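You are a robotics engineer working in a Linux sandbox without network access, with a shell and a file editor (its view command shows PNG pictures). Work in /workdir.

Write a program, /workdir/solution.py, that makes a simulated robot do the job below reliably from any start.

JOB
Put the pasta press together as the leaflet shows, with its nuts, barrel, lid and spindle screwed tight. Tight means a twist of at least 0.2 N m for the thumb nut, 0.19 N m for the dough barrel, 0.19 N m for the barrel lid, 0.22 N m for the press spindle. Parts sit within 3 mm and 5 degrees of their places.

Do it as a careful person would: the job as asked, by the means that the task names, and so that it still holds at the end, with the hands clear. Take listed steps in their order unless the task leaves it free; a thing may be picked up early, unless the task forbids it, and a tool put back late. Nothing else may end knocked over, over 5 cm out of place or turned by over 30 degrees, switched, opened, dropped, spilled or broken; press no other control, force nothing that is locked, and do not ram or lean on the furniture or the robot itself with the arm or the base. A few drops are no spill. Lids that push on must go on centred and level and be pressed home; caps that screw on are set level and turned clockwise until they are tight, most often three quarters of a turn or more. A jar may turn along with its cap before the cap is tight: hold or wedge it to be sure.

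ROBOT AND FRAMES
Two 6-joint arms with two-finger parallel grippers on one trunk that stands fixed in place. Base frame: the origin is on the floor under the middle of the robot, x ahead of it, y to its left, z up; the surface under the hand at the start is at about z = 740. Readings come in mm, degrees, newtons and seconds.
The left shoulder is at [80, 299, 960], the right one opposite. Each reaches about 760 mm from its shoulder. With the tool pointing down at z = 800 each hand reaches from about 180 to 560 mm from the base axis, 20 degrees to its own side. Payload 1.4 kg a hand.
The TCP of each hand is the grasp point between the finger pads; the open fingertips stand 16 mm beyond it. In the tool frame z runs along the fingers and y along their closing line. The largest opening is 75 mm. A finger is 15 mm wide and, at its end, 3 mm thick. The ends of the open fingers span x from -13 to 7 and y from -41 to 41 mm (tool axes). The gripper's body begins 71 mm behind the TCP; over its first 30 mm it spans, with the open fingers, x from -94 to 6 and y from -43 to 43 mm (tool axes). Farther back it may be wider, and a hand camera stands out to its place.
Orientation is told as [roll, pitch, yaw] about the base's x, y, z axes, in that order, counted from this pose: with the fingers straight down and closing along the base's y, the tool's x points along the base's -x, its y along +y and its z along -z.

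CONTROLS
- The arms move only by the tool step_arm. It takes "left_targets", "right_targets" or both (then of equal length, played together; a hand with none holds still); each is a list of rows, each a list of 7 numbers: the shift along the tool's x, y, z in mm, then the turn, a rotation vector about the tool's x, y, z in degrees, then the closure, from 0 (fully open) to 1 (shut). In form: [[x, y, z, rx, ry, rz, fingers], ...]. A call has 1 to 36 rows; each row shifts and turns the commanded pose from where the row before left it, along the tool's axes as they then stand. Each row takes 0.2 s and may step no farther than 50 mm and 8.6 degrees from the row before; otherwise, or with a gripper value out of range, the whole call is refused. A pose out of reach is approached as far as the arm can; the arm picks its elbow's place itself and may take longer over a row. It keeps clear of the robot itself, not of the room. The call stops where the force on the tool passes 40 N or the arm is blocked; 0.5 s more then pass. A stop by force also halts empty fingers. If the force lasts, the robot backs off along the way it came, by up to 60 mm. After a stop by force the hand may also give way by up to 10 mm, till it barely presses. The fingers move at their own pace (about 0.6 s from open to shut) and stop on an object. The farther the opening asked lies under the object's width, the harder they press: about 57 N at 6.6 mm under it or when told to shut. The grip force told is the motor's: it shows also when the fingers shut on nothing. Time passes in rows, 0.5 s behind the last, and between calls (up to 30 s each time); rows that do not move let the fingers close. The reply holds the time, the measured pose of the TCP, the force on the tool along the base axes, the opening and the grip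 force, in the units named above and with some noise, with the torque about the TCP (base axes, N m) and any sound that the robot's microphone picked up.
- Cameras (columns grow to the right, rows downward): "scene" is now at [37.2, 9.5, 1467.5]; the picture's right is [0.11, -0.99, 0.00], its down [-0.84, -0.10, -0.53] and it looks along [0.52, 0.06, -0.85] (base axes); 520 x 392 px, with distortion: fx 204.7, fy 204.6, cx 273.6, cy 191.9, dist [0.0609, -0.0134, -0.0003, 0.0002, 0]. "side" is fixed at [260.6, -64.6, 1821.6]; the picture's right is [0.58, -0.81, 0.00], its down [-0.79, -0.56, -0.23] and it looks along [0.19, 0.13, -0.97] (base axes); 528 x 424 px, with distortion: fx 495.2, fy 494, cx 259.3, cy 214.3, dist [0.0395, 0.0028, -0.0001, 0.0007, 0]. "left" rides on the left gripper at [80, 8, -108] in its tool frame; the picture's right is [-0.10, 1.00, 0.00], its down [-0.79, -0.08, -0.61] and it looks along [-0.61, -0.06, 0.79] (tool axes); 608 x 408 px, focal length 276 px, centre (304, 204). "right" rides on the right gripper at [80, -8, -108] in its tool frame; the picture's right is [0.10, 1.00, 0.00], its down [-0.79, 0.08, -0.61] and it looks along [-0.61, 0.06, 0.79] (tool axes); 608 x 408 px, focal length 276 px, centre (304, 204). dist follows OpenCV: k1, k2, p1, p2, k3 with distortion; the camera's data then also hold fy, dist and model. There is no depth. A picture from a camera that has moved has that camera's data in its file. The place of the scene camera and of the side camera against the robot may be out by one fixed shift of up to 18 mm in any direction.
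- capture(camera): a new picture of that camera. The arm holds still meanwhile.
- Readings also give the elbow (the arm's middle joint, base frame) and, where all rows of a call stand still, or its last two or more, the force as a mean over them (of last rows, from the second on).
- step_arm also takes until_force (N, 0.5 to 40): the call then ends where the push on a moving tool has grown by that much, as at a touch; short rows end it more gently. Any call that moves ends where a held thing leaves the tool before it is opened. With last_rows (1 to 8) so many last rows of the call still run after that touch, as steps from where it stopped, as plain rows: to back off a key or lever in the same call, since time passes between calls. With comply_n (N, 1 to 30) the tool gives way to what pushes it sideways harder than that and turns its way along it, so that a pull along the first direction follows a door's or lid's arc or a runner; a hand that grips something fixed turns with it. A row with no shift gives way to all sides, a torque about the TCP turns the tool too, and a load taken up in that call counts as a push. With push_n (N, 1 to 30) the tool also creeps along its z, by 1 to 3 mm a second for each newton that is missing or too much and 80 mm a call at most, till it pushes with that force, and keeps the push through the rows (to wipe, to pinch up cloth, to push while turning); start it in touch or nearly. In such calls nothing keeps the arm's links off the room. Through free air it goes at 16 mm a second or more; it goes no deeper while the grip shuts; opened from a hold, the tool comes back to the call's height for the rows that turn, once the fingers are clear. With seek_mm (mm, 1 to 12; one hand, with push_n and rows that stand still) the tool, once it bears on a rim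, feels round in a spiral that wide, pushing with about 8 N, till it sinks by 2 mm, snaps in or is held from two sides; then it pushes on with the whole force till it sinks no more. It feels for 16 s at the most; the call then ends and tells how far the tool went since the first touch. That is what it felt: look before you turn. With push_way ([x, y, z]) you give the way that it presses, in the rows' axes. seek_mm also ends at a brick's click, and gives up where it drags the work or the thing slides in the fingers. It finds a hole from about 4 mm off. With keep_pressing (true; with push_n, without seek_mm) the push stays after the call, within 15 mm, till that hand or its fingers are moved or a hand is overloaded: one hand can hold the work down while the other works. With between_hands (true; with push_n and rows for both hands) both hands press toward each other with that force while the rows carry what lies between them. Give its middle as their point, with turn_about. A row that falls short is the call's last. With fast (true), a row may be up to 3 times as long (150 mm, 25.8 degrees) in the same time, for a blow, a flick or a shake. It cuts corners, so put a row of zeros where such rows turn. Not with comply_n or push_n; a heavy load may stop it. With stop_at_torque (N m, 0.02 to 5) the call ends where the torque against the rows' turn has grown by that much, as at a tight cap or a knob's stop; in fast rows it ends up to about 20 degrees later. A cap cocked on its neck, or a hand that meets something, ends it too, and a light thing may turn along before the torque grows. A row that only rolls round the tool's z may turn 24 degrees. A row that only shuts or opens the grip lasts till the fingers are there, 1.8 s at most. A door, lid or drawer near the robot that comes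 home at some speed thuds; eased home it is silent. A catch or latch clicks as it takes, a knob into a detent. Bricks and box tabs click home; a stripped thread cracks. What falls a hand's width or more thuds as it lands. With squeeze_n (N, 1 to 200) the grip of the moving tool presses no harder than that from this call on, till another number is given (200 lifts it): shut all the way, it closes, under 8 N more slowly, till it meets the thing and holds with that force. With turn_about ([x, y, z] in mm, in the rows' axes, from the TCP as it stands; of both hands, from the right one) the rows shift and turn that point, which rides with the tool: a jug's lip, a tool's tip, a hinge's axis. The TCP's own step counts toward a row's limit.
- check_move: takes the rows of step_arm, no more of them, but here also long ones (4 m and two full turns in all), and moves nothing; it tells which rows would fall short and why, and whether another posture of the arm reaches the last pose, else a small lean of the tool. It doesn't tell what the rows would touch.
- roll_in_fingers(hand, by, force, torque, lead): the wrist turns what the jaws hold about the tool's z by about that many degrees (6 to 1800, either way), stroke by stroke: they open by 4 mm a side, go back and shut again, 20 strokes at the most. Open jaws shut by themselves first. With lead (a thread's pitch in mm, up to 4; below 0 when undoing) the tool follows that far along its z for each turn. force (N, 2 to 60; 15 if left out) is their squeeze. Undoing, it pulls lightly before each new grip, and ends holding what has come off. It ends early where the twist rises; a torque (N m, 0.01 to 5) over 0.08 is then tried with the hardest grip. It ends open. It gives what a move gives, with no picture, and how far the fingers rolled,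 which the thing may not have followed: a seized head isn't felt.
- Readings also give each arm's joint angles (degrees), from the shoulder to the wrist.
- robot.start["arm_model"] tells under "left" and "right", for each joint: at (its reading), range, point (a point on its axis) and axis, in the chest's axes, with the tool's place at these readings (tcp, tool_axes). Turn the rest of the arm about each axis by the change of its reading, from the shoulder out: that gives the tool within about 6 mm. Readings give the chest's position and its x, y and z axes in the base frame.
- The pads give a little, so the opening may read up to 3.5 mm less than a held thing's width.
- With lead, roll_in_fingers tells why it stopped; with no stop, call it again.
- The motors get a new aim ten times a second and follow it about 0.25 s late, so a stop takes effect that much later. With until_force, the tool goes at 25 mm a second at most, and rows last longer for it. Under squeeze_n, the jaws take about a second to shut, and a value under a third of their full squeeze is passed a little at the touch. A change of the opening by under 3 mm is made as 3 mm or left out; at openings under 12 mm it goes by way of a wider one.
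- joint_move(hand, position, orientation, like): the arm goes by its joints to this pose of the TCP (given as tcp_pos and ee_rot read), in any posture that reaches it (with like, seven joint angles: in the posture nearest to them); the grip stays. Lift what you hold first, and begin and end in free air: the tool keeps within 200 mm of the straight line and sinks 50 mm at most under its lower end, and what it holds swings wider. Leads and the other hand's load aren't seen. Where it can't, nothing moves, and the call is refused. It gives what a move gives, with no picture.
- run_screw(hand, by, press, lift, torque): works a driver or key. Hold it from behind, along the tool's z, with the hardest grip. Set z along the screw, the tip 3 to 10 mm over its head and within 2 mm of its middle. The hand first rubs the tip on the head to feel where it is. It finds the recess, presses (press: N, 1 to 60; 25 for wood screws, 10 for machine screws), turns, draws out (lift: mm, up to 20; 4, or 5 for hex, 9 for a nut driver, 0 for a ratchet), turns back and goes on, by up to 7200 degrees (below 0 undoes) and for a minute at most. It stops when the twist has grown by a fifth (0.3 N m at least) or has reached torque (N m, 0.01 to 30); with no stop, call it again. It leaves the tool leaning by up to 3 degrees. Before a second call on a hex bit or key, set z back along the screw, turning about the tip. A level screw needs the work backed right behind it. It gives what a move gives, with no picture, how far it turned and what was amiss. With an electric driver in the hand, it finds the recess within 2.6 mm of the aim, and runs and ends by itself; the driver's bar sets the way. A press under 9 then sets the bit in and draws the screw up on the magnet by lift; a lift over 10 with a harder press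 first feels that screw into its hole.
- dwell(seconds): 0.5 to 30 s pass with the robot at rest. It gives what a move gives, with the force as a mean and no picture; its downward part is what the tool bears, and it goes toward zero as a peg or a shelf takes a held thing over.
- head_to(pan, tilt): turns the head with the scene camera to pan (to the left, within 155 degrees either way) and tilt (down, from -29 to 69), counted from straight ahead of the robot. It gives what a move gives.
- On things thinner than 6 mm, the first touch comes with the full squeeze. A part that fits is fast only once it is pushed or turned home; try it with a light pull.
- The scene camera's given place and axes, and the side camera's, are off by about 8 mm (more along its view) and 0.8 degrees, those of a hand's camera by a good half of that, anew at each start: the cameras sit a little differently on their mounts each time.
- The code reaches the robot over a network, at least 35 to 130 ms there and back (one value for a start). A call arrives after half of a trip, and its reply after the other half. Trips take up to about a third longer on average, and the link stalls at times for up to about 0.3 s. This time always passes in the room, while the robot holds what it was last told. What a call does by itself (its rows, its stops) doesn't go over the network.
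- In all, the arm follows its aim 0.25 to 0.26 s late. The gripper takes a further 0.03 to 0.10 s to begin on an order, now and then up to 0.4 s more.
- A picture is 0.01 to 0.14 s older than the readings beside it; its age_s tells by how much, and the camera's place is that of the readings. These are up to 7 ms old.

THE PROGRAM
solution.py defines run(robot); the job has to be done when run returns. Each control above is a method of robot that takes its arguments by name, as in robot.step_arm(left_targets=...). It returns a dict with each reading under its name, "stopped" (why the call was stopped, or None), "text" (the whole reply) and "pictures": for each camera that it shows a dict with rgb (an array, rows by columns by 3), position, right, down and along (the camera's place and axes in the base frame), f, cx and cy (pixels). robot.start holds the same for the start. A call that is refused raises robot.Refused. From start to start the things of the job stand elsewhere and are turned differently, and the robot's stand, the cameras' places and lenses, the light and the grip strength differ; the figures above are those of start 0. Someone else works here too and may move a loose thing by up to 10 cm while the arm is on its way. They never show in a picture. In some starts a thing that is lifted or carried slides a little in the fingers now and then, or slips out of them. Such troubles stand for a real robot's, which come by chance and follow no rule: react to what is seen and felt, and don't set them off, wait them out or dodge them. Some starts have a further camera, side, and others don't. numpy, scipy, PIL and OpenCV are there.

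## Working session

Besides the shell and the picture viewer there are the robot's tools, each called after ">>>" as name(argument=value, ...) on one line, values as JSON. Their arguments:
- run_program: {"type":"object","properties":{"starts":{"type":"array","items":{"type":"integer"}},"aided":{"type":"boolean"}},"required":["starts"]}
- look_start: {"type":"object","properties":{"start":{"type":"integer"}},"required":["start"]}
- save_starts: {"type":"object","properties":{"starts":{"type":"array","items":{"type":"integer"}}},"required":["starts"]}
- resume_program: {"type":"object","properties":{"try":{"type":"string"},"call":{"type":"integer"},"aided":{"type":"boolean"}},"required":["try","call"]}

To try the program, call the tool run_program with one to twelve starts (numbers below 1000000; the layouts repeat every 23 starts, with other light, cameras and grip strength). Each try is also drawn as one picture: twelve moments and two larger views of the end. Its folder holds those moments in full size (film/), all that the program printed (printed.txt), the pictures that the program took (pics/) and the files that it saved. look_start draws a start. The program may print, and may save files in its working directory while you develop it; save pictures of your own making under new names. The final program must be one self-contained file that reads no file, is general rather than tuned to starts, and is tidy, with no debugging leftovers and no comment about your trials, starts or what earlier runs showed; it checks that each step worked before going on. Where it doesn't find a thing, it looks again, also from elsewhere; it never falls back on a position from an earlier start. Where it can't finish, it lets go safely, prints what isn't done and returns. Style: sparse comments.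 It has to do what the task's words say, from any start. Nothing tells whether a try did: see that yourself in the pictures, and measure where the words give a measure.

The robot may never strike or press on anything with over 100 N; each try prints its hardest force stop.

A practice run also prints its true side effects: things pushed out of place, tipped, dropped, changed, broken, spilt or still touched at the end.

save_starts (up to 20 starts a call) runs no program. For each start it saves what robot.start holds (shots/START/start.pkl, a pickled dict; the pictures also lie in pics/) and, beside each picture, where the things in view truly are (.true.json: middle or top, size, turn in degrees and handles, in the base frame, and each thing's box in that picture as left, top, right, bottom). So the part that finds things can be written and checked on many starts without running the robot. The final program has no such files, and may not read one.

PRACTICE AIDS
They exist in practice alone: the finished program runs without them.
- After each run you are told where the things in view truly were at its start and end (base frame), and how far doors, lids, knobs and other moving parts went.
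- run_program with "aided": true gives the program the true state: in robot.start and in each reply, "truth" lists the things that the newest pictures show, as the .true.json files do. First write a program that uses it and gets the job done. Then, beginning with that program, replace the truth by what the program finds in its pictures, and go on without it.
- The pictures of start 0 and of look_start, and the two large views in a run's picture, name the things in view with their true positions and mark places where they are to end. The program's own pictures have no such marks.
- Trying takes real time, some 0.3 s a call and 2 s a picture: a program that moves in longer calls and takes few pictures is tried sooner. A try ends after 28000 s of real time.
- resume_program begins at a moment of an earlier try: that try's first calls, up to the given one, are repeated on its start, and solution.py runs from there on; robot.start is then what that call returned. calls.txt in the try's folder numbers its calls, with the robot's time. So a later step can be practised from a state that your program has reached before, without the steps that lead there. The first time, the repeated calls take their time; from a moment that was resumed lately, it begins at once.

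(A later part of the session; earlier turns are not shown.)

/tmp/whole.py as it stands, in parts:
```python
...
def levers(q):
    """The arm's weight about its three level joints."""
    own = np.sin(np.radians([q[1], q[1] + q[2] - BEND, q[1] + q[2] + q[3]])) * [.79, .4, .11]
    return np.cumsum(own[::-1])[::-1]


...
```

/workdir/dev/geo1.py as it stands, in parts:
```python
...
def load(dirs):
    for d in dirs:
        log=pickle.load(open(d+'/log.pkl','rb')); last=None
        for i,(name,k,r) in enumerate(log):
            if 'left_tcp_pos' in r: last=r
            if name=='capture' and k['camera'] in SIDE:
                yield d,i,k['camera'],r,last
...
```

```bash
cd /workdir/runs/031_start5; cat out.txt
```

```text
0s #0 [[  0.     0.     0.     0.     0.     0.     0.36]
 [ -2.57  -4.93 -10.77   4.51  -2.23  -1.11   0.36]
 [  0.     0.     0.     0.     0.     0.     0.36]
 [  0.     0.     0.     0.     0.     0.     0.36]
 [ -0.86  -1.75  -0.24   0.03  -0.01 -16.84   0.36]
 [ -0.84  -0.37  -0.19   0.04  -0.02 -14.94   0.36]
 [ -0.83  -0.41  -0.13   0.05  -0.02 -14.94   0.36]
 [ -0.81  -0.44  -0.07   0.06  -0.01 -14.94   0.36]
 [ -0.78  -0.47  -0.01   0.07  -0.   -14.94   0.36]
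 [ -0.75  -0.5    0.03   0.07   0.01 -14.94   0.36]
 [ -3.79  -0.6   -7.87   0.78  -3.51 -14.99   0.36]
 [ -0.61  -0.47   0.26  -0.03   0.01 -14.93   0.36]
 [ -0.53  -0.54   0.34  -0.03   0.01 -14.92   0.36]
 [ -0.45  -0.68   0.37  -0.03  -0.   -14.9    0.36]
 [ -0.58  -0.69   0.43  -0.03  -0.02 -14.91   0.36]
 [ -1.34  -0.01   0.79  -0.1   -0.   -14.99   0.36]
 [  0.     0.     0.     0.     0.     0.     0.36]
 [  0.37   0.59  32.12  -2.61   0.07   0.04   0.36]
 [  0.     0.     0.     0.     0.     0.     0.36]]
0s #0 time: 892.7 | right_tcp_pos: [299.3, -21.0, 948.3] | right_ee_rot: [-0.1, 3.3, -36.8] | right_force: [4.0, 4.6, 5.9] | right_moment: [-0.09, -0.23, 0.11] | right_finger_gap: 25.7 | right_gripper_force: 58.9 | right_joint angles: [41.2, 23.4, 0.0, 84.1, 73.3, 86.8, 77.9] | right_elbow: [154.1, -218.0, 1202.0] | right joints allow a turn about the tool's z of: [30.0, -210.0]
0s #0 every row is in reach
0s #0 every row is in reach
0s #0 every row is in reach
0s #0 time: 895.0 | right_tcp_pos: [298.6, -20.7, 948.2] | right_ee_rot: [-0.3, 3.3, -37.0] | right_force: [-0.1, 1.7, -0.4] | right_moment: [0.01, -0.03, -0.02] | right_finger_gap: 47.6 | right_gripper_force: 0.0 | right_joint angles: [41.3, 23.4, 0.0, 84.2, 73.4, 86.8, 78.3] | right_elbow: [154.1, -218.0, 1202.0] | right hand out of reach, approached as far as the arm can: row 1 (row 1: the arm can't take that pose from this posture; short by 0.0 mm and 3.0 degrees) | right joints allow a turn about the tool's z of: [30.0, -200.0]
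0s #0 every row is in reach
0s #0 time: 899.3 | right_tcp_pos: [312.4, -25.1, 941.3] | right_ee_rot: [3.8, -1.1, 144.2] | right_force: [1.6, 1.6, 3.4] | right_moment: [-0.09, 0.06, -0.1] | right_finger_gap: 47.6 | right_gripper_force: 0.1 | right_joint angles: [53.7, 25.8, 0.0, 81.6, 76.4, 88.9, -90.5] | right_elbow: [140.1, -191.0, 1198.1] | right joints allow a turn about the tool's z of: [220.0, -20.0]
0s #0 END cpu 0
```

```bash
cd /workdir/dev; cat > sends2.py <<'EOF'
from lib import *
for s in pickle.load(open(glob.glob(f'/workdir/runs/{sys.argv[1]}*')[0]+'/sends.pkl','rb')):
    if int(sys.argv[2])<=s[2]<=int(sys.argv[3]):
        if s[0]=='pulse':
            A=s[5]; h=s[3]-[0,.3,.15,0,0,0]
            size=(A[0]-h) if len(A)==2 else (A[1]-A[0])*[1,1,0,0,0,0]+(A[3]-A[2])+(A[5]-A[4])
            print(s[2],len(A),'want',A[-1]-h,'size',size,'moved',s[6]-s[3],'lev',levers(s[3]))
        else: print(s[2],s[0],'q',s[6],'lag',s[5][-1]-s[6])
EOF
python sends2.py 030 578 599; python sends2.py 030 666 690
```

```text
578 follow q [-17.11  28.84 100.19  52.9   -1.28  40.76] lag [ 0.66 -0.27  1.43 -0.56  0.89  0.6 ]
580 follow q [-17.1   31.28 102.62  47.42  -1.52  40.29] lag [ 0.6   0.13  1.5  -0.42 -0.96 -0.86]
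582 2 want [ 0.11 -0.21  0.16  0.95 -0.58 -0.06] size [ 1.38 -2.58  2.06  2.95 -2.96 -1.34] moved [-0.11  0.04  0.07  0.17 -0.75 -0.31] lev [ 0.75  0.34 -0.  ]
583 2 want [ 0.09 -0.28  0.09  0.77  0.17  0.  ] size [ 1.52 -2.84  2.01  2.82  1.99  0.  ] moved [-0.06 -0.01  0.02 -0.1   0.21 -0.05] lev [ 0.75  0.34 -0.  ]
584 2 want [ 0.1  -0.28  0.1   0.82 -0.07  0.05] size [ 1.67 -2.99  2.08  3.17 -1.74  1.08] moved [ 0.15 -0.04  0.04  0.35 -0.05  0.34] lev [ 0.75  0.34 -0.  ]
585 2 want [ 0.   -0.29  0.    0.56  0.23 -0.09] size [ 0.   -3.13  0.    2.83  2.12 -0.98] moved [-0.01 -0.01 -0.09  0.28  0.37 -0.01] lev [ 0.75  0.34 -0.  ]
586 2 want [ 0.07 -0.27  0.    0.43 -0.14  0.  ] size [ 1.57 -3.26  0.    2.69 -1.83  0.  ] moved [-0.   -0.05 -0.08  0.06 -0.08  0.  ] lev [ 0.75  0.34 -0.  ]
587 2 want [ 0.07 -0.22  0.06  0.44 -0.08  0.  ] size [ 1.65 -3.33  2.07  2.88 -1.75  0.  ] moved [ 0.04 -0.03  0.05  0.2  -0.05  0.03] lev [ 0.75  0.34 -0.  ]
588 follow q [-16.95  34.38 104.68  42.44  -1.65  40.13] lag [ 0.48  0.28  1.59 -0.93  1.27  0.29]
589 2 want [ 0.1  -0.26  0.16  0.9  -0.15  0.  ] size [ 1.73 -3.43  2.25  3.81 -1.94  0.  ] moved [ 0.02  0.01  0.23  0.77 -0.2   0.09] lev [ 0.77  0.32 -0.  ]
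590 2 want [ 0.   -0.38 -0.07  0.18  0.1   0.  ] size [ 0.   -3.57 -2.04  2.54  1.78  0.  ] moved [ 0.04 -0.24 -0.98  0.07  0.19 -0.02] lev [ 0.77  0.32 -0.  ]
591 7 want [ 0.06  0.1   0.45  0.65  0.09 -0.32] size [ 1.73  3.21  2.37  3.46  1.68 -1.5 ] moved [ 0.14  1.   -0.01  0.42  0.12 -0.  ] lev [ 0.77  0.33 -0.  ]
592 2 want [ 0.   -0.55  0.    0.56  0.08 -0.39] size [ 0.   -3.51  0.    3.39  1.63 -1.8 ] moved [-0.11 -0.02 -0.07  0.44  0.12 -0.32] lev [ 0.78  0.32 -0.01]
593 2 want [ 0.   -0.48  0.    0.24 -0.27 -0.11] size [ 0.   -3.62  0.    2.85 -2.03 -1.29] moved [-0.17 -0.16  0.04  0.   -0.29 -0.17] lev [ 0.78  0.32 -0.01]
594 2 want [ 0.09 -0.36  0.    0.18 -0.24  0.  ] size [ 1.7  -3.57  0.    2.87 -1.95  0.  ] moved [ 0.01 -0.01 -0.04 -0.   -0.22  0.01] lev [ 0.77  0.32 -0.01]
595 2 want [ 0.07 -0.34  0.05  0.2   0.    0.  ] size [ 1.73 -3.54  1.92  3.03  0.    0.  ] moved [ 0.04  0.07 -0.11  0.11  0.07  0.04] lev [ 0.77  0.32 -0.01]
597 2 want [ 0.05 -0.31  0.09  0.19  0.08 -0.11] size [ 1.73 -3.5   2.14  3.08  1.6  -1.24] moved [-0.04  0.01 -0.02  0.01  0.01 -0.14] lev [ 0.78  0.32 -0.01]
598 2 want [ 0.07 -0.3   0.1   0.18  0.    0.  ] size [ 1.85 -3.49  2.25  3.19  0.    0.  ] moved [-0.04 -0.08  0.08  0.21 -0.05  0.05] lev [ 0.78  0.32 -0.01]
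599 grip q [-17.06  34.92 103.81  44.42  -1.84  39.67] lag [ 0.12 -0.51 -0.14  0.03 -0.01 -0.05]
666 follow q [ 55.49  24.22  82.69  76.77  -0.58 -88.85] lag [ 0.25 -2.63  0.67 -2.23 -0.2   0.67]
668 7 want [-0.07 -0.19 -0.13 -0.93 -0.7   0.  ] size [-3.11 -3.27 -2.35 -4.68 -3.92  0.  ] moved [-0.38  0.11 -0.39 -0.82 -0.53 -0.99] lev [ 0.72  0.39 -0.01]
669 2 want [ 0.   -0.15  0.   -0.1  -0.59  0.4 ] size [ 0.   -3.22  0.   -3.19 -3.75  3.48] moved [-0.18 -0.04  0.04  0.   -0.48 -0.41] lev [ 0.72  0.39 -0.  ]
670 follow q [41.66 25.16 81.48 75.69 -2.43 76.66] lag [-0.17 -2.74  2.28 -2.13 -0.57  3.53]
672 follow q [ 55.35  24.79  81.99  76.7   -0.77 -88.79] lag [ 0.43 -2.65  0.72 -2.08 -0.02  0.63]
674 7 want [-0.05 -0.21  0.   -0.58 -0.69  0.24] size [-2.79 -3.31  0.   -4.06 -4.    3.46] moved [-0.28  0.12 -0.01 -0.31 -0.57 -0.41] lev [ 0.72  0.39 -0.01]
675 2 want [ 0.   -0.3   0.   -0.31 -0.38  0.36] size [ 0.   -3.43  0.   -3.56 -3.35  3.72] moved [-0.11  0.04 -0.08  0.05 -0.28 -0.33] lev [ 0.73  0.39 -0.01]
676 2 want [ 0.   -0.3   0.   -0.28 -0.19  0.41] size [ 0.   -3.43  0.   -3.51 -2.98  3.81] moved [-0.1  -0.01  0.05 -0.13 -0.18 -0.4 ] lev [ 0.73  0.39 -0.01]
677 2 want [ 0.   -0.32  0.   -0.18 -0.1   0.46] size [ 0.   -3.46  0.   -3.33 -2.78  3.93] moved [-0.15  0.01 -0.02 -0.08 -0.08 -0.45] lev [ 0.73  0.39 -0.01]
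678 2 want [ 0.   -0.34  0.   -0.09 -0.18  0.54] size [ 0.   -3.48  0.   -3.16 -2.99  4.08] moved [ 0.03  0.08 -0.16  0.17 -0.1  -0.07] lev [ 0.73  0.39 -0.01]
679 2 want [ 0.   -0.33  0.   -0.13  0.    0.55] size [ 0.   -3.48  0.   -3.23  0.    4.11] moved [ 0.01 -0.08  0.1  -0.12  0.01 -0.19] lev [ 0.73  0.39 -0.01]
680 2 want [ 0.   -0.33  0.   -0.08  0.    0.57] size [ 0.   -3.46  0.   -3.14  0.    4.14] moved [-0.02  0.06 -0.11  0.15  0.01 -0.22] lev [ 0.73  0.39 -0.01]
681 follow q [41.79 25.06 81.97 75.2  -2.04 76.72] lag [-0.32 -2.63  2.   -1.86  0.09  3.48]
683 follow q [ 55.43  24.89  81.63  77.07  -0.68 -88.81] lag [ 0.38 -2.61  1.04 -2.55 -0.2   0.7 ]
685 2 want [-0.07  0.    0.   -0.72 -0.75  0.26] size [-2.6   0.    0.   -4.31 -4.31  3.53] moved [-0.65  0.13 -0.11 -0.73 -0.77 -0.38] lev [ 0.73  0.39 -0.01]
686 2 want [ 0.   -0.11  0.09 -0.12 -0.57  0.48] size [ 0.   -3.18  2.09 -3.22 -3.92  3.97] moved [ 0.09  0.06 -0.    0.03 -0.5  -0.04] lev [ 0.73  0.39 -0.01]
687 follow q [41.73 24.98 81.95 75.11 -2.07 76.26] lag [-0.26 -2.54  2.22 -1.99  0.12  3.93]
689 follow q [ 55.5   25.02  81.72  76.64  -0.77 -88.84] lag [ 0.38 -2.57  0.91 -2.22 -0.06  0.81]
```

```bash
cd /workdir/dev; cat > t23.py <<'EOF'
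from lib import *
import collections
D=collections.defaultdict(list)
for f in sorted(glob.glob('/workdir/runs/0[0-3]*/sends.pkl')):
    run=f.split('/')[3]
    for s in pickle.load(open(f,'rb')):
        if s[0]!='follow' or len(s[5])<3 or len(s)<8 and run<'014' and 0: continue
        if run.startswith('030') and s[2]>620: continue
        if len(s)>7 and s[7]: continue
        A=s[5]; step=A[-2]-A[-3]; lag=A[-1]-s[6]
        if abs(step[5])>9 or abs(step).max()<1: continue
        for j in range(6):
            if abs(step[j])>.5 and (len(A)<4 or (A[-3,j]-A[-4,j])*step[j]>0): D[run.split('_')[1],s[1],j,int(np.sign(step[j]))].append((lag[j],abs(step[j]),levers(s[6])[0]))
for st in sorted({k[0] for k in D}):
  for side in (1,-1):
    print(st,side,' | '.join(f"J{j+1} "+' '.join((lambda a:f"{np.median(a[:,0]):+.2f}~{np.median(abs(a[:,0]-np.median(a[:,0]))):.2f}({len(a)})" if len(a) else '   -   ')(np.array(D[st,side,j,d]).reshape(-1,3)) for d in (-1,1)) for j in range(6)))
for j in (1,2,3):
  for d in (-1,1):
    for side in (1,-1):
        a=np.array(D['start5',side,j,d]); X=np.c_[np.ones(len(a)),a[:,1],a[:,2]-.7]; c=np.linalg.lstsq(X,a[:,0],rcond=None)[0]; print(j+1,d,side,len(a),c,(a[:,0]-X@c).std().round(2))
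EOF
python t23.py
```

```text
start0 1 J1    -       -    | J2 -1.63~0.20(4) +1.32~0.22(9) | J3 -1.26~0.16(4) +1.09~0.07(3) | J4 -1.52~0.27(9) +1.43~0.16(4) | J5 -1.29~0.00(1)    -    | J6    -       -   
start0 -1 J1    -       -    | J2    -       -    | J3    -       -    | J4    -       -    | J5    -       -    | J6    -       -   
start12 1 J1    -    +0.03~0.00(1) | J2 -1.62~0.14(4) +1.27~0.25(8) | J3 -1.60~0.21(3) +0.72~0.15(5) | J4 -1.18~0.19(7) +1.53~0.03(4) | J5    -    +1.09~0.11(2) | J6 -0.66~0.00(1) +0.83~0.00(1)
start12 -1 J1 -0.22~0.00(1)    -    | J2 -1.68~0.25(2) +1.62~0.55(3) | J3 -1.12~0.00(1) +0.64~0.42(3) | J4 -0.84~0.51(3) +1.35~0.00(1) | J5    -       -    | J6    -       -   
start21 1 J1    -       -    | J2 -10.82~0.00(1) +1.30~0.10(3) | J3 +5.75~8.37(2) -1.07~0.00(1) | J4 -0.17~0.26(2) +1.71~0.00(1) | J5    -       -    | J6    -       -   
start21 -1 J1 +0.88~0.00(1) +0.25~0.00(1) | J2 -1.02~0.36(3) +1.54~0.22(10) | J3 -1.28~0.31(8) +0.88~0.00(1) | J4 -1.59~0.08(6) +1.55~0.51(6) | J5 +0.41~0.00(1) +0.96~0.00(1) | J6 -0.13~0.61(2)    -   
start3 1 J1    -       -    | J2    -    +0.74~0.00(1) | J3    -    +0.55~0.00(1) | J4 -1.18~0.00(1)    -    | J5    -       -    | J6    -       -   
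start3 -1 J1    -       -    | J2    -       -    | J3    -       -    | J4    -       -    | J5    -       -    | J6    -       -   
start5 1 J1 -0.48~0.00(1) -0.15~0.17(4) | J2 -1.27~0.11(9) +1.62~0.34(29) | J3 -1.38~0.32(13) +0.83~0.29(21) | J4 -1.13~0.24(24) +1.21~0.14(11) | J5 -0.92~0.00(1) +1.02~0.00(1) | J6 -0.86~0.07(4) +0.72~0.29(3)
start5 -1 J1 -0.21~0.04(12) +0.41~0.04(2) | J2 -1.13~0.31(26) +1.43~0.32(38) | J3 -1.80~0.22(16) +0.49~0.26(37) | J4 -1.06~0.20(48) +1.82~0.15(11) | J5 -1.06~0.07(3)    -    | J6 -0.93~0.10(8) +1.56~0.18(27)
2 -1 1 9 [-1.56  0.13 -0.1 ] 0.16
2 -1 -1 26 [  4.21  -3.66 -15.48] 2.35
2 1 1 29 [1.23 0.08 0.53] 0.48
2 1 -1 38 [0.91 0.08 2.24] 0.56
3 -1 1 13 [-1.85  0.21 -1.31] 0.48
3 -1 -1 16 [-2.3   0.35 -1.07] 0.4
3 1 1 21 [0.45 0.2  0.01] 0.55
3 1 -1 37 [ 1.22 -0.11  4.24] 3.65
4 -1 1 24 [-0.88 -0.12  0.35] 0.29
4 -1 -1 48 [-1.26  0.03 -0.87] 1.54
4 1 1 11 [ 1.69 -0.15 -0.39] 0.29
4 1 -1 11 [ 2.1  -0.16  0.03] 0.32
```

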